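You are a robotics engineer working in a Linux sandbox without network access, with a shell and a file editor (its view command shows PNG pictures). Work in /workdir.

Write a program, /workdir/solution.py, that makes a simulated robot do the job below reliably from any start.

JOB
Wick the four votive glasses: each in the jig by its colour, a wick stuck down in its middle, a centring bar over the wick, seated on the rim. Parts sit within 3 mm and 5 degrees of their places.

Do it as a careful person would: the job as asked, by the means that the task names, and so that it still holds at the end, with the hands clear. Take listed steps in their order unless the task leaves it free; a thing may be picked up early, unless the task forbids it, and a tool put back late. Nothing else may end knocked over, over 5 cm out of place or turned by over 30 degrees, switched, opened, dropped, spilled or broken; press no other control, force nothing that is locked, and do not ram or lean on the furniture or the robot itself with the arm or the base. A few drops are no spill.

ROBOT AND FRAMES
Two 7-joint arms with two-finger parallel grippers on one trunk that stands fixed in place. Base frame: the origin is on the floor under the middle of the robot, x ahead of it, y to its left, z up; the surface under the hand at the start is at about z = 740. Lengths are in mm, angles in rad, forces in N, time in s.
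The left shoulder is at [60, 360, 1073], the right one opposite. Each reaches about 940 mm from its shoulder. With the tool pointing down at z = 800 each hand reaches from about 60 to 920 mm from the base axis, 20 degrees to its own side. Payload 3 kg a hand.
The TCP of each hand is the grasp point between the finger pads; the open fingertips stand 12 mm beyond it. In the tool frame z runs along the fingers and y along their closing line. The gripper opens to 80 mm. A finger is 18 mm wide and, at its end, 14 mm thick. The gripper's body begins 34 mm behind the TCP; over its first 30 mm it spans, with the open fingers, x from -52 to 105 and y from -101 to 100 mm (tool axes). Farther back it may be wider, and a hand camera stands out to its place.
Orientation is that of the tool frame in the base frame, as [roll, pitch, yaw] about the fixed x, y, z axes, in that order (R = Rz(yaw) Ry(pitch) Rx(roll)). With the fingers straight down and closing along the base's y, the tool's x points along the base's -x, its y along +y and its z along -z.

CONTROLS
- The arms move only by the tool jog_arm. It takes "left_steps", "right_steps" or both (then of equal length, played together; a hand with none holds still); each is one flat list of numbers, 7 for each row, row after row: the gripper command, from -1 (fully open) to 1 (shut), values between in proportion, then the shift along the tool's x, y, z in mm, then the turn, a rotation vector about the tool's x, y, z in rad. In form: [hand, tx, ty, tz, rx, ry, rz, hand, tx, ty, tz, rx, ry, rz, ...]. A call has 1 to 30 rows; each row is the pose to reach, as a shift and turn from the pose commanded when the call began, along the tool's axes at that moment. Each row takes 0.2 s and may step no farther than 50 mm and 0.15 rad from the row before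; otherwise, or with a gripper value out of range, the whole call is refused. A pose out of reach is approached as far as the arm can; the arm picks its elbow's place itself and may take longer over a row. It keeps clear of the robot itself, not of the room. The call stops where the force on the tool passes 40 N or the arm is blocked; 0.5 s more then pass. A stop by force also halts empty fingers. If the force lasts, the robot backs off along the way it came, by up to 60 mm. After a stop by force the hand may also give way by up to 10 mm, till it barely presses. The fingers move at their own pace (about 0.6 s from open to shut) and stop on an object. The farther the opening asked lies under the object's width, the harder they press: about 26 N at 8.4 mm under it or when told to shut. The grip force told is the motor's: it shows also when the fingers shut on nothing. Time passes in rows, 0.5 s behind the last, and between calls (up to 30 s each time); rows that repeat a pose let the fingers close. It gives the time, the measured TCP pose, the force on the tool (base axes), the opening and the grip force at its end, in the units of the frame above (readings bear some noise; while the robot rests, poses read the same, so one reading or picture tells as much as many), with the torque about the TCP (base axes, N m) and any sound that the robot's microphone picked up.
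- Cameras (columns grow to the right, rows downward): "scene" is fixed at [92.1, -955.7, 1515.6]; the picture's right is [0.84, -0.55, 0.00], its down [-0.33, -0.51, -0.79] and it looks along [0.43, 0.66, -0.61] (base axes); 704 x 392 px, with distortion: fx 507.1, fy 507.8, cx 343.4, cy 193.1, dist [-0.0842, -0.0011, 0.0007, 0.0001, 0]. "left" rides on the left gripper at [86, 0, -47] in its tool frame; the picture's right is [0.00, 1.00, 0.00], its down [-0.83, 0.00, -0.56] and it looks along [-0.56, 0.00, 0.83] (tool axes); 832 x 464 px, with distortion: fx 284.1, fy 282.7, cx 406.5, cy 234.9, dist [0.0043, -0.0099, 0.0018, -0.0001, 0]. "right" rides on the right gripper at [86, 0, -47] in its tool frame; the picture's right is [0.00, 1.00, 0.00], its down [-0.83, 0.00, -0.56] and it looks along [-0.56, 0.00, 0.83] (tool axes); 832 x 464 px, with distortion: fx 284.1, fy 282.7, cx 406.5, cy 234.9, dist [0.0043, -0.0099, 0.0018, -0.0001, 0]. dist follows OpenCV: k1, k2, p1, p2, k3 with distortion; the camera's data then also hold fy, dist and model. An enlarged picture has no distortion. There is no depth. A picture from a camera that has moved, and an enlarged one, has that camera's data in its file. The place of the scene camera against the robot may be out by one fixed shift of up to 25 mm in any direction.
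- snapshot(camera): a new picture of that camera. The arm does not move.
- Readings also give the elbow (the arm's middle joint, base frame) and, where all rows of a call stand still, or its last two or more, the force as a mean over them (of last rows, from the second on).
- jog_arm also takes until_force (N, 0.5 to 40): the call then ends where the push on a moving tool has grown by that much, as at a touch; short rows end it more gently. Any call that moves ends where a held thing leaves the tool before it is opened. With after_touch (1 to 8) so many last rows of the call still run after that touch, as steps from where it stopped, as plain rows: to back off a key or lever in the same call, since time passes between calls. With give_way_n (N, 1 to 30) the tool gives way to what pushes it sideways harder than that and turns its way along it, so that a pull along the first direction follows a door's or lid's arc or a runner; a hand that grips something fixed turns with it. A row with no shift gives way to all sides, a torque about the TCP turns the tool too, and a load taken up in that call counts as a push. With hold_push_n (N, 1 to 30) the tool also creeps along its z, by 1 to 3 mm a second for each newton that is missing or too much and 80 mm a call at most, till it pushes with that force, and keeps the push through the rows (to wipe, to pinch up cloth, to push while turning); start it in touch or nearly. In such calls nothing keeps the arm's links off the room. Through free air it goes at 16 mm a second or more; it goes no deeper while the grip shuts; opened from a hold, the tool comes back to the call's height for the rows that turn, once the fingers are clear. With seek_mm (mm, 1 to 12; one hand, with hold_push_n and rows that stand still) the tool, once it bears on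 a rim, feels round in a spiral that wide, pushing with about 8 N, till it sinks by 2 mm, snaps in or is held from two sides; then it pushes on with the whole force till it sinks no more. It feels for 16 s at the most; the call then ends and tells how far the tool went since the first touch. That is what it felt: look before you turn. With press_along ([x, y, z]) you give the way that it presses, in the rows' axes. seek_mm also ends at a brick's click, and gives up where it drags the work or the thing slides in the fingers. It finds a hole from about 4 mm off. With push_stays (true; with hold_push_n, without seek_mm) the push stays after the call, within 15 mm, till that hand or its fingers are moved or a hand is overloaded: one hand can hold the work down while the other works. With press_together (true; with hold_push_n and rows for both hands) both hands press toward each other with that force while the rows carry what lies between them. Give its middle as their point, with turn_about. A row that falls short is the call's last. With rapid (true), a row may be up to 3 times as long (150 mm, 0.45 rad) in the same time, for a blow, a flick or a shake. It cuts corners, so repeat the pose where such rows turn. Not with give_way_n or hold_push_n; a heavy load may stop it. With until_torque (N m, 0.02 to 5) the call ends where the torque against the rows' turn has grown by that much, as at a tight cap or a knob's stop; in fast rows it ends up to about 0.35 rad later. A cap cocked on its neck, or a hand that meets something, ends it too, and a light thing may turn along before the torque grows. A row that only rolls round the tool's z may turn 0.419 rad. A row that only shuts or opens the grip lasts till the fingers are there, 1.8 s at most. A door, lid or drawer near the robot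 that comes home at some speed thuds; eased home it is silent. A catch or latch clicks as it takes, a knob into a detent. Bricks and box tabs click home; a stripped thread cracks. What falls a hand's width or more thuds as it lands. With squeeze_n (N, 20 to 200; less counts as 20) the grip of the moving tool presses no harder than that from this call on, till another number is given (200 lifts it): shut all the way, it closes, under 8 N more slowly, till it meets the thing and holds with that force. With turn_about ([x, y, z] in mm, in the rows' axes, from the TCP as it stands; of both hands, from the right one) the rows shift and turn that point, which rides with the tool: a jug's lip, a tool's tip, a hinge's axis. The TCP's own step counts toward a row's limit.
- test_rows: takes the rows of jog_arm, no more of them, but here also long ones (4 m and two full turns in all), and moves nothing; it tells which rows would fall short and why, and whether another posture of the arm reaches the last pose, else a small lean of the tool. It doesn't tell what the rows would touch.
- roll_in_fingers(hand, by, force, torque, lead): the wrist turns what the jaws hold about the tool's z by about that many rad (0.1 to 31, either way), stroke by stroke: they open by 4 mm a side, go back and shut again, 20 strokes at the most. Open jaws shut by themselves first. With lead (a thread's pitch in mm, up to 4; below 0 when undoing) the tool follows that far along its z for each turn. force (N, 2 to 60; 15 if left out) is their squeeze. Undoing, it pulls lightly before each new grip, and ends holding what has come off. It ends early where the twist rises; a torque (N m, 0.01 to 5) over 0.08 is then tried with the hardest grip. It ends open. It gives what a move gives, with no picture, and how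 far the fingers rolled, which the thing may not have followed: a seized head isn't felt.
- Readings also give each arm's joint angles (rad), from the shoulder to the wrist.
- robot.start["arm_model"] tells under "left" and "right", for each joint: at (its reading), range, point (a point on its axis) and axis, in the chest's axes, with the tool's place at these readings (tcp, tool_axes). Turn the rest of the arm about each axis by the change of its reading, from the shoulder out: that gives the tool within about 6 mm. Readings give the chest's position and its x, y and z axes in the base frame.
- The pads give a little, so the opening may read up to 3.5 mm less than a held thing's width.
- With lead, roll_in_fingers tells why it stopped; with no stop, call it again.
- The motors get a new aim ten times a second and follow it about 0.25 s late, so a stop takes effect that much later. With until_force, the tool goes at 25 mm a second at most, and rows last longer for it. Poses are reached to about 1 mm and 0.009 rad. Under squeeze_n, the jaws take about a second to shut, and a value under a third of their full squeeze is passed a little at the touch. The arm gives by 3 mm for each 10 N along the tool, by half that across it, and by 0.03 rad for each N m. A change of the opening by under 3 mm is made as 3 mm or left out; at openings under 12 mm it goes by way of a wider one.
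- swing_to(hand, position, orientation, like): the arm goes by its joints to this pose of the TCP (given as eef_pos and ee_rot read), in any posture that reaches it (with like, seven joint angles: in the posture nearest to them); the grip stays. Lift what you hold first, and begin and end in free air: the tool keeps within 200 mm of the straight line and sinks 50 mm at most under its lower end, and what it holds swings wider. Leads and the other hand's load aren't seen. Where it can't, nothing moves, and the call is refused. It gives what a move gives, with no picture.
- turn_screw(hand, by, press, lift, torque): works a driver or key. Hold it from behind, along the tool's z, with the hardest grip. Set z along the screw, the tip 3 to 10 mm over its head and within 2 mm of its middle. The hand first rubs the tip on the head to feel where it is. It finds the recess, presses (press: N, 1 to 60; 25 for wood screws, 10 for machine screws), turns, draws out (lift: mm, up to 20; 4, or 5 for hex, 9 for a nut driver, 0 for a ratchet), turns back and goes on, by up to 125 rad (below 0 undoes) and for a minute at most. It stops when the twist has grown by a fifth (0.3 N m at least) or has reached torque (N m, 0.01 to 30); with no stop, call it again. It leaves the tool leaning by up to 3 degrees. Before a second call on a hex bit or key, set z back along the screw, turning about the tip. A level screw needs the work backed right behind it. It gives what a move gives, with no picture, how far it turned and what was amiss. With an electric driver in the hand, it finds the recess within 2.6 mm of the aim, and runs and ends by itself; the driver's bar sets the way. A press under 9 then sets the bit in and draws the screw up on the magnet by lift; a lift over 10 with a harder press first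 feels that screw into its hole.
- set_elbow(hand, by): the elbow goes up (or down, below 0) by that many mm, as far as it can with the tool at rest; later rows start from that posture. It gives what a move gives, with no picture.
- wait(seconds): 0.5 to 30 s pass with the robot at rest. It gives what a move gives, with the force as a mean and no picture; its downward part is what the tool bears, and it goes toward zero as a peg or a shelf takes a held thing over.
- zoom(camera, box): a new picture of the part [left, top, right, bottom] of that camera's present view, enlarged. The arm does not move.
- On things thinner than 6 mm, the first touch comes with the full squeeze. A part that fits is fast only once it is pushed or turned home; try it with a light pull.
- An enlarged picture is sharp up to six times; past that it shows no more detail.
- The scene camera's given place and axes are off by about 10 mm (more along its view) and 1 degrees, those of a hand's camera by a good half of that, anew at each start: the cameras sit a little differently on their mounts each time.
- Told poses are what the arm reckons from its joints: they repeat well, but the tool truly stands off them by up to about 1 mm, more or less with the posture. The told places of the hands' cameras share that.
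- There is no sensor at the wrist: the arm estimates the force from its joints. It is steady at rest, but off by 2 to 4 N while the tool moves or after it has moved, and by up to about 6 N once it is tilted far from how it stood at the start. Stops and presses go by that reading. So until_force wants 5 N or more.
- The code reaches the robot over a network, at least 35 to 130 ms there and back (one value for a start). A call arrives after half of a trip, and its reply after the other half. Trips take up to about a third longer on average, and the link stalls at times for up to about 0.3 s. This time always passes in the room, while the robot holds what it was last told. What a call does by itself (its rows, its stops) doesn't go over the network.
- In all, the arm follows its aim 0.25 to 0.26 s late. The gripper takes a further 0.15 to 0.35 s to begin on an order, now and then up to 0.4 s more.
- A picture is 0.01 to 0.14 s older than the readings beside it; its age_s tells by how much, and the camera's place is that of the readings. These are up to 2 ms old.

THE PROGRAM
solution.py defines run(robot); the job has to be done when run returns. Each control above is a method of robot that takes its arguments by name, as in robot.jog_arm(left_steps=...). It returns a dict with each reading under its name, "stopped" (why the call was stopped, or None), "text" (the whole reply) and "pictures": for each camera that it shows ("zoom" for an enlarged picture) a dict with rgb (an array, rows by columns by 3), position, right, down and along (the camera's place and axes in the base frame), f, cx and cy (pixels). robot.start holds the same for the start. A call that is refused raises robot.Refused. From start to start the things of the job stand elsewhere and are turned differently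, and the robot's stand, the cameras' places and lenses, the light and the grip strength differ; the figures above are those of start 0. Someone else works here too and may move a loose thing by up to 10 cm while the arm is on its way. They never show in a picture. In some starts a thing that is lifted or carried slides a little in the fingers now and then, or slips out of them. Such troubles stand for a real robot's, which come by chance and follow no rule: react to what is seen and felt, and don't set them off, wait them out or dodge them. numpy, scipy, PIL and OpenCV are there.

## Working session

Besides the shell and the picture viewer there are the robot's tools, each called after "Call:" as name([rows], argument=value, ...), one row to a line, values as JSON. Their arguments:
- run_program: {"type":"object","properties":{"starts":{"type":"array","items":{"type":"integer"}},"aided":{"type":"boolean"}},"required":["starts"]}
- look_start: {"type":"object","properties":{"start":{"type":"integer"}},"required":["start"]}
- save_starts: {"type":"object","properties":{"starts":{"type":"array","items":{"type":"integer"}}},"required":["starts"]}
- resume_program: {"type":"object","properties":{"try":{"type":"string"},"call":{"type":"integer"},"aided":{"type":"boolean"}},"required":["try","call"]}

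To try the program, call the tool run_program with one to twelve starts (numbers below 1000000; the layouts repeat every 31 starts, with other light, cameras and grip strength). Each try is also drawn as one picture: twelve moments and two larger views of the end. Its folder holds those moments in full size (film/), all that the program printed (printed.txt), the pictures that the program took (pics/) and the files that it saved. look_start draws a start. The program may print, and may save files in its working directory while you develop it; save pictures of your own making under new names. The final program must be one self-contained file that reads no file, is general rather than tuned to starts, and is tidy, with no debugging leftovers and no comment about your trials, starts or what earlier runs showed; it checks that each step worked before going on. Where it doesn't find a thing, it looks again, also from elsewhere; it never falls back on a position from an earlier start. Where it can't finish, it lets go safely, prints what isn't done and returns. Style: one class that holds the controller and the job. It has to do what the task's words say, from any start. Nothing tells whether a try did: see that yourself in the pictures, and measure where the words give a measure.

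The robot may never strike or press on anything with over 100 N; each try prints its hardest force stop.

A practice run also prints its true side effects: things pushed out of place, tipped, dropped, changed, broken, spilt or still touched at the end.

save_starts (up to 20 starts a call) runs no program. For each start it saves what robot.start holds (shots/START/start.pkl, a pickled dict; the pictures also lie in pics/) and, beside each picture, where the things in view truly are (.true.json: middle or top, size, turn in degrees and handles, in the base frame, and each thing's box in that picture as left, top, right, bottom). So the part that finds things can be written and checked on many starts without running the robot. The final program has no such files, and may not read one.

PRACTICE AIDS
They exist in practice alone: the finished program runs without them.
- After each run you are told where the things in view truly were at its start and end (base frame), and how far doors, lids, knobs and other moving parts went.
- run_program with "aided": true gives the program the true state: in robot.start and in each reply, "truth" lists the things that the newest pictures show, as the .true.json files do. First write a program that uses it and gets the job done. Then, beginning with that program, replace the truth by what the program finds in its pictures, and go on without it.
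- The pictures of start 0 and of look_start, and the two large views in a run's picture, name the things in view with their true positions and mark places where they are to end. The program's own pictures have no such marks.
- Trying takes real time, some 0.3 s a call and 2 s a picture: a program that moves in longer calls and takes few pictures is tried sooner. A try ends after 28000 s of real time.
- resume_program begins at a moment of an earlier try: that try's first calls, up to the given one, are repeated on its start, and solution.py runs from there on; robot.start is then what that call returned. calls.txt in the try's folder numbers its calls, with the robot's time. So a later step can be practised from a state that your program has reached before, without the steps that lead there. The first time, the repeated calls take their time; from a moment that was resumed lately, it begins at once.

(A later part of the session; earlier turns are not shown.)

```bash
cd /workdir && cat src/p2.py src/p3.py
```

```text
# ---------------------------------------------------------------- finding things

def best_oblongs(layer, half, border, step, yaw_count):
    """For each cell: how well the layer fills an oblong but not its border, and at what yaw."""
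    size = int((np.hypot(*half) + border[1]) / step)
    offsets = grid(*[np.arange(-size, size + 1) * step] * 2)
    yaws = np.linspace(-np.pi / 2, np.pi / 2, yaw_count, endpoint=False)
    scores = []
    for yaw in yaws:
        beyond = (np.abs(offsets @ turn(UP, yaw)[:2, :2]) - half).max(-1)
        inside, around = beyond <= 0, (beyond > border[0]) & (beyond <= border[1])
        kernel = (inside / inside.sum() - around / around.sum()).astype(np.float32)
        scores.append(cv2.filter2D(layer, -1, kernel, borderType=cv2.BORDER_REPLICATE))
    return np.max(scores, 0), yaws[np.argmax(scores, 0)]


def find_dot(view, near):
    """The centre of the round spot near a point, and how much it differs from all around it."""
    points = level_grid(near, (38, 38), 1, near[2])
    colours, seen = colours_at(view, points)
    tints = cv2.GaussianBlur(colours[..., :2], (0, 0), 1.5)
    middle = cv2.GaussianBlur(colours[..., :2], (0, 0), 4)
    ring = np.round(circle(0, 0, 0, DOT_RADIUS + 2.5, 12)[:, :2]).astype(int)
    contrast = np.min([np.linalg.norm(np.roll(tints, shift, (0, 1)) - middle, axis=2)
                       * np.roll(seen, shift, (0, 1)) for shift in ring], 0) * seen
    inner = contrast[12:-12, 12:-12]
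    i, j = np.unravel_index(inner.argmax(), inner.shape)
    return points[i + 12, j + 12], inner[i, j]


def find_dots(view, R, p):
    """The pixels of the jig's dots, as far as they show and agree, given its rough frame."""
    expected = p + np.array([(DOT_X, y, JIG_HEIGHT) for y in POCKET_YS]) @ R.T
    spots, contrasts = map(np.array, zip(*[find_dot(view, point) for point in expected]))
    offsets = spots - expected
    agree = (np.linalg.norm(offsets[:, None] - offsets, axis=2)
             < 4 + 0.07 * np.abs(np.subtract.outer(POCKET_YS, POCKET_YS)))
    groups = [list(group) for size in range(len(spots) + 1)
              for group in itertools.combinations(np.flatnonzero(contrasts > 0.06), size)
              if agree[np.ix_(group, group)].all()]
    best = max(groups, key=lambda group: contrasts[group].sum())
    return Record(R=R, p=p + offsets[best].sum(0) / max(len(best), 1), contrast=contrasts[best].sum(),
                  dots={i: project(view, spots[i]) for i in best})


def find_jig(view):
    """The wooden jig's rough frame and its dots, or None."""
    points = level_grid(WORK_CENTRE, WORK_HALF, 4, TABLE_Z + JIG_HEIGHT)
    colours, _ = colours_at(view, points)
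    wood = ramp(colours[..., 0] - colours[..., 1], 0.12, 0.27) * ramp(colours[..., 0], 0.05, 0.12)
    score, yaws = best_oblongs(wood, JIG_HALF, (0, 24), 4, 60)
    for at in peaks(score, 0.4, 30, 3):
        jig = max((find_dots(view, turn(UP, yaws[at] + flip), points[at] - JIG_HEIGHT * UP)
                   for flip in (0, np.pi)), key=lambda way: way.contrast)
        if len(jig.dots) >= 3:
            return jig
    return None


def calibrate(sightings):
    """Set a camera's mount from (view, rough jig) pairs; gives the jig as that hand finds it."""
    views = [view for view, _ in sightings]
    camera, first = views[0].camera, sightings[0][1]
    place = standing(first.p, heading(first.R))
    spread = np.array([50, 50, 0.3, 10, 10, 10, 0.02, 0.02, 0.02])

    def frame(x):
        camera.mount = x[3:].copy()
        return place(x[:3])

    def dot_misses(x):
        R, p = frame(x)
        return np.concatenate([project(view, p + R @ (DOT_X, POCKET_YS[i], JIG_HEIGHT)) - pixel
                               for view, jig in sightings for i, pixel in jig.dots.items()]
                              + [x / spread])
    x = least_squares(dot_misses, np.zeros(9), loss="soft_l1", x_scale=spread).x
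    R, p = frame(refine(views, jig_outline, frame, x, spread, (5, 3, 2, 2)))
    return Record(R=R, p=p, support=min(support([v], jig_outline, R, p) for v in views))


def dot_colours(views, jig):
    """The colours' names in the order of the pockets."""
    spots = np.array([circle(DOT_X, y, JIG_HEIGHT, 3, 8)[:, :3] for y in POCKET_YS])
    tints = sum(colours_at(view, spots @ jig.R.T + jig.p)[0].sum(1) for view in views)[:, :2]
    _, order = linear_sum_assignment(-unit(tints) @ unit(np.array(list(TINTS.values()))).T)
    return [list(TINTS)[k] for k in order]


def find_leaflet(views, jig):
    """The leaflet that stands behind the jig."""
    frame = standing(jig.p + (220, 0, 0))
    rough = fit(views[:1], leaflet_outline, frame, (170, 300, 0.42), (10, 10, 0.06))
    return fit(views, leaflet_outline, standing(rough.p, heading(rough.R)),
               (15, 15, 0.06), (3, 3, 0.015))


def find_glasses(view):
    rims = level_grid(WORK_CENTRE, WORK_HALF, 2, TABLE_Z + GLASS_HEIGHT)
    at_rim, _ = colours_at(view, rims)
    at_waist, _ = colours_at(view, rims - 45 * UP)
    radius = np.linalg.norm(grid(*[np.arange(-40, 41, 2)] * 2), axis=-1)
    disc, ring = radius < GLASS_RADIUS, (radius > GLASS_RADIUS + 2) & (radius < 38)
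    for colour, tint in TINTS.items():
        like = likeness(at_rim, tint)
        score = (0.7 * mean_over(like, disc) + 0.3 * mean_over(likeness(at_waist, tint), disc)
                 - 0.8 * mean_over(like, ring))
        for at in peaks(score, 0.25, 25, 3):
            glass = fit([view], glass_outline, standing(rims[at] - GLASS_HEIGHT * UP),
                        (16, 16), (2, 2))
            if glass.support > 0.45:
                yield Record(kind="glass", colour=colour, R=glass.R, p=glass.p,
                             merit=glass.support * score[at])


def find_wicks(view):
    feet = level_grid(WORK_CENTRE, WORK_HALF, 1.5, TABLE_Z + BOARD_HEIGHT)
    pixels = project(view, feet + TAB_HEIGHT * UP)

    def facing(field, direction):
        x, y = np.moveaxis(unit(direction), -1, 0).astype(np.float32)
        return field[..., 0] * (y * y - x * x) - field[..., 1] * 2 * x * y

    # A round tab on the board with a stem that runs straight up from its middle.
    field, (per_x, per_y) = sample(view.edges, pixels), np.gradient(pixels, axis=(0, 1))
    tab = 0
    for x, y, _, tx, ty, _ in circle(0, 0, 0, TAB_RADIUS / 1.5, 16)[:8]:
        edge = facing(field, tx * per_x + ty * per_y)
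        tab = tab + sum(np.roll(edge, (round(k * x), round(k * y)), (0, 1)) for k in (-1, 1)) / 16
    feet = np.array([feet[at] for at in peaks(tab, 0.3, 4, 60)]).reshape(-1, 3)
    stem = line((0, 0, 10), (0, 0, WICK_HEIGHT), 16)
    for foot in feet:
        upright = agreement(view, stem, np.eye(3), foot[None], 2.5 * scale_at(view, foot))[0]
        if np.median(upright) > 0.1:
            wick = fit([view], wick_outline, standing(foot), (3, 3), (1, 1))
            if wick.support > 0.45:
                yield Record(kind="wick", colour=None, R=wick.R, p=wick.p, merit=wick.support)


def bar_likeness(colours):
    """From 0 to 1: how much colours look like the bars' dark brown."""
    return (ramp(colours[..., 0], 0.08, 0.18) * ramp(colours[..., 1], 0.16, 0.08)
            * ramp(colours[..., 2], 0.25, 0.0))


def find_bars(view):
    points = level_grid(WORK_CENTRE, WORK_HALF, 2, TABLE_Z + 10)
    score, yaws = best_oblongs(bar_likeness(colours_at(view, points)[0]), BAR_HALF, (7, 15), 2, 24)
    for at in peaks(score, 0.5, 11, 10):
        bar = fit([view], bar_outline, standing(points[at] - 10 * UP, yaws[at]),
                  (9, 9, 0.2), (1.5, 1.5, 0.05))
        if bar.support > 0.45:
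            yield Record(kind="bar", colour=None, R=bar.R, p=bar.p, merit=bar.support * score[at])


FINDERS = {"glass": find_glasses, "wick": find_wicks, "bar": find_bars}


# ---------------------------------------------------------------- reach and clearance

def arm_measures(model, chest):
    points, axes = np.array(model["point"]), np.array(model["axis"])
    forearm, hand = points[4] - points[3], model["tcp"] - points[5]
    return Record(shoulder=points[1] + chest, upper=np.linalg.norm(points[3] - points[1]),
                  fore=np.linalg.norm(forearm), bend=np.arccos(abs(unit(forearm) @ axes[4])),
                  crank=np.linalg.norm(np.cross(hand, axes[6])), hand=abs(hand @ axes[6]),
                  roll_sign=-np.sign(axes[6] @ model["tool_axes"][2]), roll_range=model["range"][6])


def posture(arm, poses):
    """Wrist, elbow and spare reach of an arm with its elbow up, and whether the poses suit it."""
    def dot(a, b):
        return (a * b).sum(-1, keepdims=True)
    axes = tool_axes(poses)
    ahead, fingers = -axes[..., 0], axes[..., 2]
    flange = poses[:, :3] - arm.hand * fingers
    forearm = unit(flange - arm.shoulder)
    for _ in range(6):
        out = unit(forearm - fingers * dot(forearm, fingers))
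        wrist = flange - arm.crank * out
        span = wrist - arm.shoulder
        length, way = np.sqrt(dot(span, span)), unit(span)
        above = unit(UP - way * way[:, 2:])
        angle = np.arccos(np.clip((arm.fore ** 2 + length ** 2 - arm.upper ** 2)
                                  / (2 * arm.fore * length), -1, 1))
        forearm = np.cos(angle + arm.bend) * way - np.sin(angle + arm.bend) * above
    plain = poses[:, 3] - np.arctan2(span[:, 1], span[:, 0])
    roll = np.arctan2(dot(np.cross(ahead, out), fingers), dot(ahead, out))[:, 0]
    roll = arm.roll_sign * (plain + wrap(roll - plain))
    spare = arm.upper + arm.fore - length[:, 0]
    return Record(wrist=wrist, hinge=np.cross(fingers, out), spare=spare, roll=roll,
                  elbow=wrist - arm.fore * (np.cos(angle) * way - np.sin(angle) * above),
                  possible=(spare > 2) & (length[:, 0] > 230) & (dot(forearm, fingers)[:, 0] < 0.97)
                  & (roll > arm.roll_range[0] + 0.2) & (roll < arm.roll_range[1] - 0.2))


def balls(xs, ys, zs, radius):
    return grid(xs, ys, zs, [radius]).reshape(-1, 4).astype(float)


def hand_balls(opening):
    """Rows of [x, y, z, radius] in the tool frame that wrap the fingers, hand and camera."""
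    sides = np.array([-1, 1])
    return np.vstack([
        balls((-4.5, 4.5), np.outer(sides, opening / 2 + np.array([4.5, 9.5])).ravel(), (-2, 7), 5.5),
        balls((-4, 4), sides * (opening / 2 + 14), (-13,), 7),
        balls((-4, 4), sides * (opening / 2 + 17), (-26,), 9),
        balls((-10, 10), np.linspace(-90, 90, 11), (-49, -72, -96), 16),
        balls((-40,), (-8, 8), (-60, -75), 17),
        [(91, 0, -69, 26), (65, 0, -83, 12), (42, 0, -93, 12)],
        balls((0,), (-72, 72), (-135,), 28),
        balls((0,), (0,), (-140, -195, -250), 52)])


def thing_balls(kind):
    """The same for a thing, in its own frame."""
    if kind == "glass":
        rings = np.vstack([circle(0, 0, z, GLASS_RADIUS - 5, 14)[:, :3] for z in (5, 31, 57)])
        return np.c_[rings, np.full(len(rings), 6.0)]
    if kind == "wick":
        return np.vstack([balls((-6, 6), (-6, 6), (3,), 4), balls((0,), (0,), range(15, 92, 15), 3)])
    return balls(np.linspace(-30, 30, 7), (-3, 3), (6, 10), 7)


def gaps_to_block(points, block):
    """Distances to a block that stands on the table: an oblong grown by a radius, with a top."""
    local = (points - block.p) @ turn(UP, block.yaw)
    beyond = np.abs(local[..., :2]) - block.half
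    aside = (np.linalg.norm(np.maximum(beyond, 0), axis=-1) + np.minimum(beyond.max(-1), 0)
             - block.radius)
    over = points[..., 2] - block.top
    gaps = np.where((aside > 0) & (over > 0), np.hypot(aside, over), np.maximum(aside, over))
    if block.lean:
        before = (local[..., 2] * np.sin(block.lean)
                  - (local[..., 0] + block.half[0]) * np.cos(block.lean))
        gaps = np.maximum(gaps, before - block.radius)
    return gaps


def make_block(p, yaw, half, radius, height, lean=0.0):
    return Record(p=p, yaw=yaw, half=np.array(half), radius=radius, top=p[2] + height, lean=lean)


def board_under(feet):
    """The block of the board on which the wicks stand in a row."""
    if len(feet) < 2:
        return None
    middle = np.mean(feet, 0)
    x, y, _ = np.linalg.svd(feet - middle)[2][0]
    return make_block(np.r_[middle[:2], TABLE_Z], np.arctan2(y, x), BOARD_HALF, 0, BOARD_HEIGHT)


def blocks_of(thing):
    if thing.kind == "glass":
        return [make_block(thing.p, 0, (0, 0), GLASS_RADIUS, GLASS_HEIGHT)]
    if thing.kind == "wick":
        return [make_block(thing.p, 0, (0, 0), 4, WICK_HEIGHT)]
    return [make_block(thing.p, heading(thing.R), BAR_HALF, 0, BAR_HEIGHT)]


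def grasps(thing):
    """Ways to take a thing, in groups of one width: poses, opening and a cost for each pose."""
    leans = np.radians(np.arange(-45, 46, 2.5))
    yaws = np.radians(np.arange(-270, 271, 10.0))

    def group(width, opening, yaws, point, cost=0.0, tilts=(0,)):
        poses = grid([0], [0], [0], yaws, leans, np.radians(tilts)).reshape(-1, 6)
        axes = tool_axes(poses)
        poses[:, :3] = point - PAD_AT[2] * axes[..., 2]
        tips = np.abs(axes[:, 2]) @ (7, opening / 2 + 13, 12)
        lift = np.maximum(TABLE_Z + 2.5 + tips - poses[:, 2], 0)
        poses[:, :3] += lift[:, None] * unit(UP - axes[..., 1] * axes[:, 2:, 1])
        return Record(width=width, opening=opening, poses=poses, cost=cost)

    if thing.kind == "glass":
        point = thing.p + (GLASS_HEIGHT - 17) * UP
        return [group(2 * GLASS_RADIUS, 72, yaws, point)]
    if thing.kind == "wick":
        return [group(2 * WICK_RADIUS, 24, yaws, thing.p + (WICK_HEIGHT - 18) * UP)]
    along = heading(thing.R) + np.pi * np.arange(-2, 3)
    point = thing.p + (BAR_HEIGHT - 1.2) * UP
    across = [group(2 * BAR_HALF[1], opening, along, point + shift * thing.R[:, 0],
                    cost + abs(shift) / 25, np.arange(-12, 13, 4))
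              for shift in (0, -14, 14) for opening, cost in ((34, 0.0), (28, 0.3))]
    endwise = [group(2 * BAR_HALF[0], FULL_OPENING, along + np.pi / 2,
                     point - 2 * UP + shift * thing.R[:, 1], 1.5 + abs(shift) / 50)
               for shift in (0, -7, 7)]
    askew = [group(2 * BAR_HALF[1], opening, np.r_[along - skew, along + skew],
                   point + shift * thing.R[:, 0], 3 + skew)
             for shift in (0, -22, 22) for skew, opening in ((0.45, 48), (0.85, 70))]
    return across + endwise + askew


def suits_laying(width, pose):
    """Whether a bar held so can be seated without the fingertips meeting the rim."""
    return width <= 2 * BAR_HALF[1] and abs(pose[4]) < 0.2
```

```bash
cd /workdir && head -c 29000 src/p4.py
```

```text
# ---------------------------------------------------------------- the job

class Setback(Exception):
    """A step did not work out; `near` is where a thing has to be looked for because of it."""

    def __init__(self, reason, near=None):
        super().__init__(reason)
        self.near = near


class VotiveJob:
    """Drives both arms and wicks the four glasses."""

    def __init__(self, robot):
        self.robot = robot
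        self.reading = start = robot.start
        self.arms = {}
        for hand in HANDS:
            arm = self.arms[hand] = arm_measures(start["arm_model"][hand], start["chest position"])
            arm.R, arm.p = self.measured(hand)
            arm.opening, arm.rows, arm.held, arm.jig = self.width(hand), [], None, None
            picture = self.ask("snapshot", camera=hand)["pictures"][hand]
            arm.camera = Record(offset=arm.p - tool_frame_of(picture)[1], mount=np.zeros(6))
        self.jig = self.leaflet = self.board = None
        self.loose, self.pockets = [], []

    def ask(self, control, **arguments):
        """Call a control that moves nothing, again if the call is broken off."""
        for _ in range(4):
            try:
                return getattr(self.robot, control)(**arguments)
            except self.robot.Refused:
                continue
        raise Setback(f"the robot does not answer to {control}")

    # ------------------------------------------------------------ moving
    # The add_ methods queue rows of [pose, opening] for a hand, and `go` runs them.

    def measured(self, hand):
        return (Rotation.from_euler("xyz", self.reading[f"{hand}_ee_rot"]).as_matrix(),
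                np.array(self.reading[f"{hand}_eef_pos"], float))

    def width(self, hand):
        return self.reading[f"{hand}_gripper_width"]

    def pose(self, hand):
        """Where the hand's queue ends, with the yaw counted as the wrist is wound."""
        arm = self.arms[hand]
        if arm.rows:
            return arm.rows[-1][:6].copy()
        span = arm.p - arm.shoulder
        wound = (np.arctan2(span[1], span[0])
                 + arm.roll_sign * self.reading[f"{hand}_joint angles"][6])
        yaw, lean, tilt = tool_angles(arm.R)
        return np.r_[arm.p, wound + wrap(yaw - wound), lean, tilt]

    def add_move(self, hand, corners, step=20.0):
        """Go along straight lines through the corners, by up to `step` mm a row."""
        arm, path = self.arms[hand], np.vstack([self.pose(hand), corners])
        legs = np.diff(path, axis=0)
        marks = np.r_[0, np.cumsum(np.maximum(np.linalg.norm(legs[:, :3], axis=1) / step,
                                              np.linalg.norm(legs[:, 3:], axis=1) / 0.13))]
        for at in np.linspace(0, marks[-1], int(np.ceil(marks[-1] - 0.01)) + 1)[1:]:
            arm.rows.append(np.r_[[np.interp(at, marks, column) for column in path.T], arm.opening])

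    def add_rest(self, hand, count=1):
        self.arms[hand].rows += [np.r_[self.pose(hand), self.arms[hand].opening]] * count

    def add_grip(self, hand, opening):
        self.arms[hand].opening = opening
        self.add_rest(hand)

    def go(self, hand, **options):
        """Run the queued rows; tells whether they ended early at a touch that was felt for."""
        arm = self.arms[hand]
        rows, arm.rows = np.array(arm.rows), []
        for batch in np.array_split(rows, -(-len(rows) // ROWS_PER_CALL)):
            self.jog(hand, batch, options)
            self.check_hold(hand)
            stopped, short = self.reading["stopped"], np.linalg.norm(arm.p - batch[-1, :3])
            if options and (stopped or short > 3):
                return True
            if stopped or short > 8:
                raise Setback(f"the {hand} arm did not get there ({stopped or 'it fell short'})")
        return False

    def jog(self, hand, rows, options):
        arm = self.arms[hand]
        steps = np.c_[np.clip(1 - 2 * rows[:, 6] / FULL_OPENING, -1, 1),
                      (rows[:, :3] - arm.p) @ arm.R,
                      Rotation.from_matrix(arm.R.T @ tool_axes(rows)).as_rotvec()].round(5)
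        try:
            self.reading = self.robot.jog_arm(**{f"{hand}_steps": steps.ravel().tolist()}, **options)
        except self.robot.Refused:
            self.reading = self.ask("wait", seconds=0.5)
        self.track(hand, rows[-1, :6])

    def track(self, hand, asked):
        """Rows count from the commanded pose, which the readings tell only with some scatter."""
        arm, (R, p) = self.arms[hand], self.measured(hand)
        shift = p - asked[:3]
        twist = Rotation.from_matrix(R @ tool_axes(asked).T).as_rotvec()
        arm.p = p if self.reading["stopped"] or np.linalg.norm(shift) > 3 else asked[:3] + shift / 2
        arm.R = R if np.linalg.norm(twist) > 0.025 else (
            Rotation.from_rotvec(twist / 5).as_matrix() @ tool_axes(asked))

    def lower(self, hand, depth, force=7.0, step=3.0):
        """Go on straight down, at most by `depth`; tells whether something was touched."""
        self.add_move(hand, raised(self.pose(hand), -depth), step)
        return self.go(hand, until_force=force)

    def press(self, hand, force, rows, **options):
        """Push straight down for so many rows; gives the push that is felt at the end."""
        self.add_rest(hand, rows)
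        self.go(hand, hold_push_n=force, press_along=(-self.arms[hand].R[2]).tolist(), **options)
        return self.reading[f"{hand}_contact_force"][2]

    def await_fingers(self, hand):
        opening = self.arms[hand].opening
        for _ in range(3):
            if (self.reading[f"{hand}_gripper_force"] > 10 if opening == 0
                    else abs(self.width(hand) - opening) < 3.5):
                return
            self.add_rest(hand)
            self.go(hand)

    def set_opening(self, hand, opening):
        self.add_grip(hand, opening)
        self.go(hand)
        self.await_fingers(hand)

    def blocks(self, without=()):
        found = [block for t in self.loose + self.placed() if not any(t is w for w in without)
                 for block in blocks_of(t)]
        if self.board:
            found.append(self.board)
        if self.jig:
            found.append(make_block(self.jig.p, heading(self.jig.R), JIG_HALF, 0, JIG_HEIGHT))
            found.append(make_block(self.jig.p, heading(self.jig.R), (14, JIG_HALF[1] + 24), 0, 8))
        if self.leaflet:
            R, p = self.leaflet.R, self.leaflet.p
            found.append(make_block(p + R[:, 0] * LEAFLET_DEPTH / 2, heading(R),
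                                    (LEAFLET_DEPTH / 2, LEAFLET_HALF), 4,
                                    LEAFLET_LENGTH * np.cos(LEAFLET_LEAN) + 6, LEAFLET_LEAN))
        return found

    def clearance(self, hand, poses, opening, without=(), held=None):
        """For each pose, the least gap of hand, forearm and held thing to all else."""
        stance, shape = posture(self.arms[hand], poses), hand_balls(opening)
        fingertips = shape[:, 2] > -5
        if held:
            extra = thing_balls(held.kind)
            shape = np.vstack([shape, np.c_[extra[:, :3] @ held.R.T + held.p, extra[:, 3]]])
        limb = [stance.wrist + k * stance.hinge for k in (-45, 45)]
        limb += [stance.wrist + k * (stance.elbow - stance.wrist) for k in (0.2, 0.4, 0.6)]
        centres = np.concatenate([shape[:, :3] @ np.swapaxes(tool_axes(poses), 1, 2)
                                  + poses[:, None, :3], np.stack(limb, 1)], 1)
        radii = np.r_[shape[:, 3], np.full(len(limb), 66.0)]
        gaps = centres[..., 2] - TABLE_Z
        gaps[:, np.flatnonzero(fingertips)] += 20
        for block in self.blocks(without):
            low = centres[..., 2] - radii < block.top + 25
            gaps[low] = np.minimum(gaps[low], gaps_to_block(centres[low], block))
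        return (gaps - radii).min(1)

    def handiest(self, hand, poses, opening, without=(), limit=np.inf):
        """The least awkward of the poses that are in reach and clear, with its cost, or None."""
        arm, stance = self.arms[hand], posture(self.arms[hand], poses)
        twist = np.abs(stance.roll - 0.4 * np.mean(arm.roll_range))
        stretch = np.interp(stance.spare, (2, 6, 18), (1.2, 0.5, 0))
        cost = np.abs(poses[:, 4:]) @ (3, 6) + 0.25 * twist + stretch
        waiting, best, count = np.argsort(cost), None, 8
        while len(waiting := waiting[stance.possible[waiting] & (cost[waiting] < limit)]):
            tried, waiting, count = waiting[:count], waiting[count:], 3 * count
            gaps = self.clearance(hand, poses[tried], opening, without)
            total = cost[tried] + np.where(gaps < 1.5, np.inf, 0.1 * np.maximum(10 - gaps, 0))
            if total.min() < limit:
                limit = total.min()
                best = Record(pose=poses[tried[total.argmin()]], cost=limit)
        return best

    def travel(self, hand, goal, opening=None, rest=1):
        """Go to a pose, rising on the way as far as the things in between call for."""
        arm, start, goal = self.arms[hand], self.pose(hand), np.array(goal, float)
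        opening = arm.opening if opening is None else opening
        if np.abs(goal - start) @ (1, 1, 1, 50, 50, 50) + abs(opening - arm.opening) < 3:
            return
        distance = np.linalg.norm(goal[:2] - start[:2])
        count = 3 + int(max(distance / 10, np.linalg.norm(goal[3:] - start[3:]) / 0.08))
        path, needed = np.linspace(start, goal, count), np.zeros(count)
        if not arm.held and distance > 30:
            path[:, 2] = np.maximum(path[:, 2], TABLE_Z + WICK_HEIGHT + 40)
        low = np.arange(count)
        for _ in range(60):
            gaps = self.clearance(hand, path[low], max(opening, self.width(hand)), held=arm.held)
            low, gaps = low[gaps < 15], gaps[gaps < 15]
            if not len(low):
                break
            path[low, 2] += np.maximum(16 - gaps, 4)
            needed[low] = path[low, 2]
        apart = np.abs(np.subtract.outer(*[np.linspace(0, distance, count)] * 2))
        path[:, 2] = np.maximum(path[:, 2], (needed - 0.4 * np.maximum(apart - 20, 0)).max(1))
        if path[0, 2] > start[2] + 3:
            self.add_move(hand, path[0], 25.0)
            self.add_rest(hand)
        arm.opening = opening
        self.add_move(hand, path, 46.0)
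        self.add_move(hand, goal, 32.0)
        self.add_rest(hand, rest)
        self.go(hand)
        self.await_fingers(hand)

    def make_way_for(self, hand):
        other = HANDS[1 - HANDS.index(hand)]
        if np.linalg.norm(self.arms[other].p - HOME[other][:3]) > 10:
            self.travel(other, HOME[other])

    # ------------------------------------------------------------ looking

    def look(self, hand, around=None, margin=40.0):
        """A view from a hand's camera: all of it, or enlarged round some points."""
        camera = self.arms[hand].camera
        if around is None:
            picture = self.ask("snapshot", camera=hand)["pictures"][hand]
            camera.wide = make_view(picture, camera, self.width(hand))
            return camera.wide
        R, p = self.measured(hand)
        wide, around = Record(**{**vars(camera.wide), "R": R, "p": p}), np.atleast_2d(around)
        pixels = project(wide, around)
        pad = np.array([[margin * scale_at(wide, point)] for point in around])
        size = np.array(wide.image.shape[1::-1])
        low = np.clip((pixels - pad).min(0), 0, size - 80)
        high = np.clip((pixels + pad).max(0), low + 80, size)
        reply = self.ask("zoom", camera=hand, box=[int(k) for k in (*low, *high)])
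        return make_view(reply["pictures"]["zoom"], camera, self.width(hand))

    def look_from(self, hand, pose):
        self.make_way_for(hand)
        poses = raised(np.array(pose, float), np.arange(0, 200, 10))
        free = self.clearance(hand, poses, FULL_OPENING) > 15
        self.travel(hand, poses[free.argmax()], FULL_OPENING, rest=5)
        return self.look(hand)

    def find_fixtures(self):
        """Find the jig and the leaflet, and calibrate both cameras on the jig."""
        for shift in ((0, 0), (100, 150), (100, -200), (-60, 200)):
            view = self.look_from("right", np.add(LOOKOUTS["right"][0], (*shift, 0, 0, 0, 0)))
            view.camera.table = table_colour(view)
            rough = find_jig(view)
            if rough:
                break
        else:
            raise Setback("the jig was not found")
        self.jig = rough
        self.leaflet = find_leaflet([view], self.jig)
        views = self.calibrate_camera("right")
        self.jig = self.arms["right"].jig
        self.leaflet = find_leaflet([view], self.jig)
        self.pockets = [Record(y=y, colour=colour, stage=0, parts={})
                        for y, colour in zip(POCKET_YS, dot_colours([view] + views, self.jig))]
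        view = self.look_from("left", LOOKOUTS["left"][0])
        view.camera.table = table_colour(view)
        self.calibrate_camera("left")

    def calibrate_camera(self, hand):
        """Look at the jig with the hand turned three ways, and find how the camera sits."""
        arm, sightings = self.arms[hand], []
        span = (self.jig.p - arm.shoulder)[:2]
        bearing = np.arctan2(span[1], span[0])
        for height, swing in ((170, 1.15), (210, 0.9), (250, 1.3)):
            arm.camera.mount = np.zeros(6)
            for back, rise, yaw in ((20, 0, -swing), (50, -30, 0), (20, 0, swing)):
                at = arm.shoulder[:2] + unit(span) * min(np.linalg.norm(span) - back, 770)
                view = self.look_from(hand, (*at, TABLE_Z + height + rise, bearing + yaw, 0, 0))
                rough = find_dots(view, self.jig.R, self.jig.p)
                if len(rough.dots) >= 2:
                    sightings.append((view, rough))
            if len(sightings) >= 3:
                arm.jig = calibrate(sightings)
                if arm.jig.support > 0.5:
                    return [view for view, _ in sightings]
                sightings = []
        raise Setback(f"the {hand} camera could not be calibrated on the jig")

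    def placed(self):
        return [thing for pocket in self.pockets for thing in pocket.parts.values()]

    def lacking(self):
        """The kinds of which not all four are known."""
        kinds = [thing.kind for thing in self.loose + self.placed()]
        return [kind for kind in FINDERS if kinds.count(kind) < len(POCKET_YS)]

    def take_stock(self, views):
        """Add the likeliest of the things in some views to the loose ones, till none is lacking."""
        found = []
        for view, kind in itertools.product(views, self.lacking()):
            for thing in FINDERS[kind](view):
                thing.merit *= np.sqrt(scale_at(view, thing.p))
                found.append(thing)
        new = []
        for thing in sorted(found, key=lambda t: -t.merit):
            twins = [t for t in new + self.loose if t.kind == thing.kind
                     and np.linalg.norm((t.p - thing.p)[:2]) < (40 if t.kind == "glass" else 16)]
            if twins:
                twins[0].merit += thing.merit
            elif not self.on_fixture(thing.p):
                new.append(thing)
        for thing in sorted(new, key=lambda t: -t.merit):
            alike = [t for t in self.loose + self.placed()
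                     if (t.kind, t.colour) == (thing.kind, thing.colour)]
            if thing.merit > 0.55 and len(alike) < (1 if thing.colour else len(POCKET_YS)):
                self.loose.append(thing)
                if self.board:
                    thing.p[2] = self.board.top if gaps_to_block(thing.p, self.board) <= 0 else TABLE_Z

    def survey(self):
        """Look over the table, and again from elsewhere, till all the things are found."""
        for shift in ((0, 0, 0), (-90, 110, -60), (50, -130, -60)):
            if self.lacking():
                hands = HANDS if "glass" in self.lacking() or any(shift) else ["right"]
                self.take_stock([self.look_from(hand, np.add(pose, (*shift, 0, 0, 0)))
                                 for hand in hands for pose in LOOKOUTS[hand]])

    def search(self, near):
        """Look for what is lacking round a point."""
        hand = min(HANDS, key=lambda h: np.linalg.norm(self.arms[h].p - near))
        shoulder = self.arms[hand].shoulder[:2]
        span = near[:2] - shoulder
        for swing in (0, 1.2):
            yaw = np.arctan2(span[1], span[0]) + swing
            at = shoulder + unit(span) * min(np.linalg.norm(span) - 30, 700)
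            if self.lacking():
                self.take_stock([self.look_from(hand, (*at, TABLE_Z + 220, yaw, 0, 0))])

    def on_fixture(self, point):
        jig = np.abs((point - self.jig.p) @ self.jig.R)
        card = (point - self.leaflet.p) @ self.leaflet.R
        return all(jig[:2] - 8 < JIG_HALF) or (card[0] > 0 and abs(card[1]) < LEAFLET_HALF)

    def sight(self, view, thing, span=12.0):
        """Measure a thing anew near where it was seen last; tells whether it is there."""
        if thing.kind == "bar":
            found = fit([view], bar_outline, standing(thing.p, heading(thing.R)),
                        (span, span, 0.12), (1.2, 1.2, 0.04))
        else:
            shape = glass_outline if thing.kind == "glass" else wick_outline
            found = fit([view], shape, standing(thing.p), (span, span), (1, 1))
        if found.support < 0.5:
            return False
        thing.R, thing.p = found.R, found.p
        return True

    def sight_held(self, view, held):
        """Measure how a thing sits in the fingers, where it can slide and swing."""
        def frame(x):
            swing = turn((0, 1, 0), x[..., 2])
            p = PAD_AT + swing @ (held.p - PAD_AT) + x[..., [0, 3, 1]]
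            return view.R @ swing @ held.R, view.p + p @ view.R.T
        shape, spans, steps = {
            "glass": (glass_outline, (6, 12, 0.25, 0.9), (1.5, 1.5, 0.04, 2)),
            "wick": (pinched_wick_outline, (0.1, 0.1, 0.4, 2), (1, 1, 0.012, 1)),
            "bar": (bar_outline, (12, 6, 0.25, 0.9), (1.2, 1.2, 0.04, 2))}[held.kind]
        found = fit([view], shape, frame, spans, steps)
        if held.kind == "glass":
            unmoved = fit([view], shape, frame, (0.7, 0.7, 0.01, 0.7), (0.7, 0.7, 1, 0.7))
            if unmoved.support > max(found.support - 0.15, 0.3):
                return
        if found.support < 0.45:
            raise Setback(f"the {held.kind} has shifted too far in the fingers")
        held.R, held.p = view.R.T @ found.R, (found.p - view.p) @ view.R

    # ------------------------------------------------------------ taking and leaving

    def best_grasp(self, hand, thing, without=()):
        best = None
        for group in grasps(thing):
            limit = best.cost - group.cost if best else np.inf
            if limit > 0.25 and (found := self.handiest(hand, group.poses, group.opening,
                                                        [thing, *without], limit)):
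                best = Record(pose=found.pose, cost=found.cost + group.cost,
                              width=group.width, opening=group.opening)
        return best

    def pick(self, hand, thing):
        """Hover over a loose thing, measure it from close by and take it."""
        self.make_way_for(hand)
        hover = 38 if thing.kind == "bar" else 48
        for looks in range(4):
            grasp = self.best_grasp(hand, thing)
            if grasp is None:
                raise Setback(f"the {hand} hand cannot get at a {thing.kind}")
            above = raised(grasp.pose, hover)
            if looks and np.abs((above - self.pose(hand)) * (1, 1, 1, 30, 30, 30)).max() < 7:
                break
            self.travel(hand, above, grasp.opening)
            view = self.look(hand, [thing.p, grasp.pose[:3]], 30 if thing.kind == "wick" else 48)
            if not self.sight(view, thing):
                self.forget(thing)
                raise Setback(f"a {thing.kind} is no longer where it was seen", thing.p)
        self.add_move(hand, raised(above, -12))
        self.seize(hand, thing, grasp)

    def pick_again(self, hand, pocket, kind):
        """Take hold of a part where it sits in the jig."""
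        thing = pocket.parts[kind]
        grasp = self.best_grasp(hand, thing, pocket.parts.values())
        if grasp is None:
            raise Setback(f"the {hand} hand cannot get at the {kind} at the {pocket.colour} pocket")
        self.make_way_for(hand)
        self.travel(hand, raised(grasp.pose, 44), grasp.opening)
        self.seize(hand, thing, grasp)

    def seize(self, hand, thing, grasp):
        arm = self.arms[hand]
        self.forget(thing)
        self.add_move(hand, grasp.pose, 12.0)
        if thing.kind == "glass" and self.go(hand, until_force=10):
            raise Setback("the fingers came down on something", thing.p)
        self.set_opening(hand, 0)
        if not max(grasp.width - 4, 0.4) < self.width(hand) < grasp.width + 1.5:
            self.set_opening(hand, grasp.opening)
            raise Setback(f"the fingers did not close on the {thing.kind}", thing.p)

        # Shutting the fingers has centred and squared the thing between them.
        R, p = self.measured(hand)
        crosswise = turn(UP, np.pi / 2 if grasp.width == 2 * BAR_HALF[0] else 0.0)
        arm.held = Record(kind=thing.kind, colour=thing.colour, width=grasp.width,
                          R=tool_axes(self.pose(hand) * (0, 0, 0, 0, 1, 0)).T @ crosswise,
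                          p=(thing.p - p) @ R * (1, 0, 1))

    def forget(self, thing):
        self.loose = [t for t in self.loose if t is not thing]
        for pocket in self.pockets:
            pocket.parts = {kind: t for kind, t in pocket.parts.items() if t is not thing}

    def check_hold(self, hand):
        arm = self.arms[hand]
        if arm.held and self.width(hand) < max(arm.held.width - 6, 0.4):
            kind, arm.held = arm.held.kind, None
            raise Setback(f"a {kind} slipped out of the fingers", arm.p)

    def poses_to_set(self, hand, spot, yaws):
        """The poses that stand the held thing upright on a spot, one for each yaw of the hand."""
        held = self.arms[hand].held
        lean = np.arctan2(-held.R[0, 2], -held.R[2, 2])
        poses = grid([0], [0], [0], yaws, [lean], [0]).reshape(-1, 6)
        poses[:, :3] = spot - tool_axes(poses) @ held.p
        return poses

    def release_opening(self, hand):
        return min(self.arms[hand].held.width + 12, FULL_OPENING)

    def best_setting(self, hand, spot, without=(), facing=None):
        """The best of those poses, or None; `facing` is the heading that the thing must have."""
        yaws = np.radians(np.arange(-270, 271, 10.0))
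        if facing is not None:
            level = tool_axes(self.poses_to_set(hand, spot, [0])[0]) @ self.arms[hand].held.R
            yaws = wrap(facing - heading(level), np.pi) + np.pi * np.arange(-1, 2)
        best = self.handiest(hand, self.poses_to_set(hand, spot, yaws),
                             self.release_opening(hand), without)
        return best.pose if best else None

    def let_go(self, hand, rise):
        """Open the fingers and rise clear; gives the thing as it was left."""
        arm, (R, p) = self.arms[hand], self.measured(hand)
        opening, held, arm.held = self.release_opening(hand), arm.held, None
        self.set_opening(hand, opening)
        self.add_move(hand, raised(self.pose(hand), 6))
        self.add_move(hand, raised(self.pose(hand), rise - 6), 25.0)
        self.go(hand)
        return Record(kind=held.kind, colour=held.colour, R=turn(UP, heading(R @ held.R)),
                      p=p + R @ held.p, merit=1.0)

    def set_aside(self, hand):
        """Stand the held thing on free table before the jig, where the right hand reaches it."""
        held = self.arms[hand].held
        spots = self.jig.p + grid(np.arange(-210, -100, 20.0), np.arange(-300, 241, 20.0),
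                                  [0]).reshape(-1, 3)
        room = np.min([gaps_to_block(spots, block) for block in self.blocks()], 0)
        reach = np.max([np.linalg.norm((spots - self.arms[h].shoulder)[:, :2], axis=1)
                        for h in (hand, "right")], 0)
        cost = (np.linalg.norm(spots - self.arms[hand].p, axis=1) + 10 * np.maximum(80 - room, 0)
                + 5 * np.maximum(reach - 700, 0) + 5 * np.maximum(spots[:, 1] - 20, 0))
        facing = heading(self.jig.R) if held.kind == "bar" else None
        for k in np.argsort(cost):
            pose = self.best_setting(hand, spots[k], facing=facing) if room[k] > 45 else None
            if pose is not None:
                break
        else:
            raise Setback(f"there is no free place for a {held.kind}")
        self.travel(hand, raised(pose, 25))
        self.lower(hand, 33)
        thing = self.let_go(hand, 48)
        thing.p[2] = TABLE_Z
        self.loose.append(thing)

    # ------------------------------------------------------------ the steps

    def seat_of(self, pocket, jig):
        return jig.p + jig.R @ (POCKET_X, pocket.y, POCKET_FLOOR)

    def aim(self, hand, spot, above, step=10.0):
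        """Queue the held thing upright to `above` mm over a spot; gives the pose that sets it."""
        pose = self.poses_to_set(hand, spot, [self.pose(hand)[3]])[0]
        self.add_move(hand, raised(pose, above), step)
        return pose

    def none_in_reach(self, kind):
        """Doubt what was seen of a kind, so that it is looked for afresh."""
        doubted = [t for t in self.loose if t.kind == kind]
        self.loose = [t for t in self.loose if t.kind != kind]
        return Setback(f"no {kind} was found within reach", doubted[0].p if doubted else None)

    def take_easiest(self, kind):
        options = [(self.best_grasp("right", t), t) for t in self.loose if t.kind == kind]
        options = [(grasp.cost + t.p[0] / 1000, t) for grasp, t in options if grasp]
        if not options:
            raise self.none_in_reach(kind)
        self.pick("right", min(options, key=lambda option: option[0])[1])

    def sight_rim(self, view, glass, shape=rim_outline):
        found = fit([view], shape, standing(glass.p), (4, 4), (0.7, 0.7))
        if found.support > 0.4:
            glass.p = found.p
        return found.support > 0.4

    def seat_glass(self, pockets):
        options = []
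        for pocket, glass, hand in itertools.product(pockets, self.loose, HANDS):
            if glass.colour != pocket.colour or (hand == "right" and glass.p[1] > 110):
                continue
            grasp = self.best_grasp(hand, glass)
            span = self.seat_of(pocket, self.jig) - self.arms[hand].shoulder
            direct = np.linalg.norm(span[:2]) < 780
            if grasp and (direct or hand == "left"):
                options.append((grasp.cost + glass.p[0] / 300 + (0 if direct else 0.6),
                                pocket, glass, hand, direct))
        if not options:
            raise self.none_in_reach("glass")
        _, pocket, glass, hand, direct = min(options, key=lambda option: option[0])
        arm = self.arms[hand]
        self.pick(hand, glass)
        seat = self.seat_of(pocket, arm.jig)
        pose = self.best_setting(hand, seat) if direct else None
        if pose is None:
            self.set_aside(hand)
            return
        depth = JIG_HEIGHT - POCKET_FLOOR
        self.travel(hand, raised(pose, depth + 18))
        view = self.look(hand)
        jig = fit([view], jig_outline, standing(arm.jig.p, heading(arm.jig.R)), (3, 3), (1, 1))
        self.sight_held(view, arm.held)
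        if jig.support > 0.3:
            seat = self.seat_of(pocket, jig)
        pose = self.aim(hand, seat, depth + 5)
        self.go(hand)
        self.lower(hand, depth + 12)
        for feeling in ({}, {"seek_mm": 3}, {"seek_mm": 5}):
            if self.measured(hand)[1][2] > pose[2] + 3.5:
                self.press(hand, 12, 8, **feeling)
        if self.measured(hand)[1][2] > pose[2] + 9:
            raise Setback(f"the {pocket.colour} glass did not go into its pocket")
        glass = self.let_go(hand, 55)
        glass.p = seat
        if not (self.sight_rim(self.look(hand, seat + GLASS_HEIGHT * UP, 45), glass)
                and np.linalg.norm(glass.p - seat) < 2.5):
            raise Setback(f"the {pocket.colour} glass does not sit in its pocket", seat)
        pocket.parts["glass"] = glass
        pocket.stage += 1

    def stick_wick(self, pockets):
        """Press a wick's tab onto the middle of a glass's floor, or shift one that is off it."""
        hand, pocket = "right", pockets[-1]
        arm, glass = self.arms[hand], pocket.parts["glass"]
        floor, depth = GLASS_FLOOR * UP, GLASS_HEIGHT - GLASS_FLOOR
        if "wick" in pocket.parts:
            self.pick_again(hand, pocket, "wick")
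            self.add_move(hand, raised(self.pose(hand), 8))
            self.aim(hand, glass.p + floor, 8)
        else:
        
```

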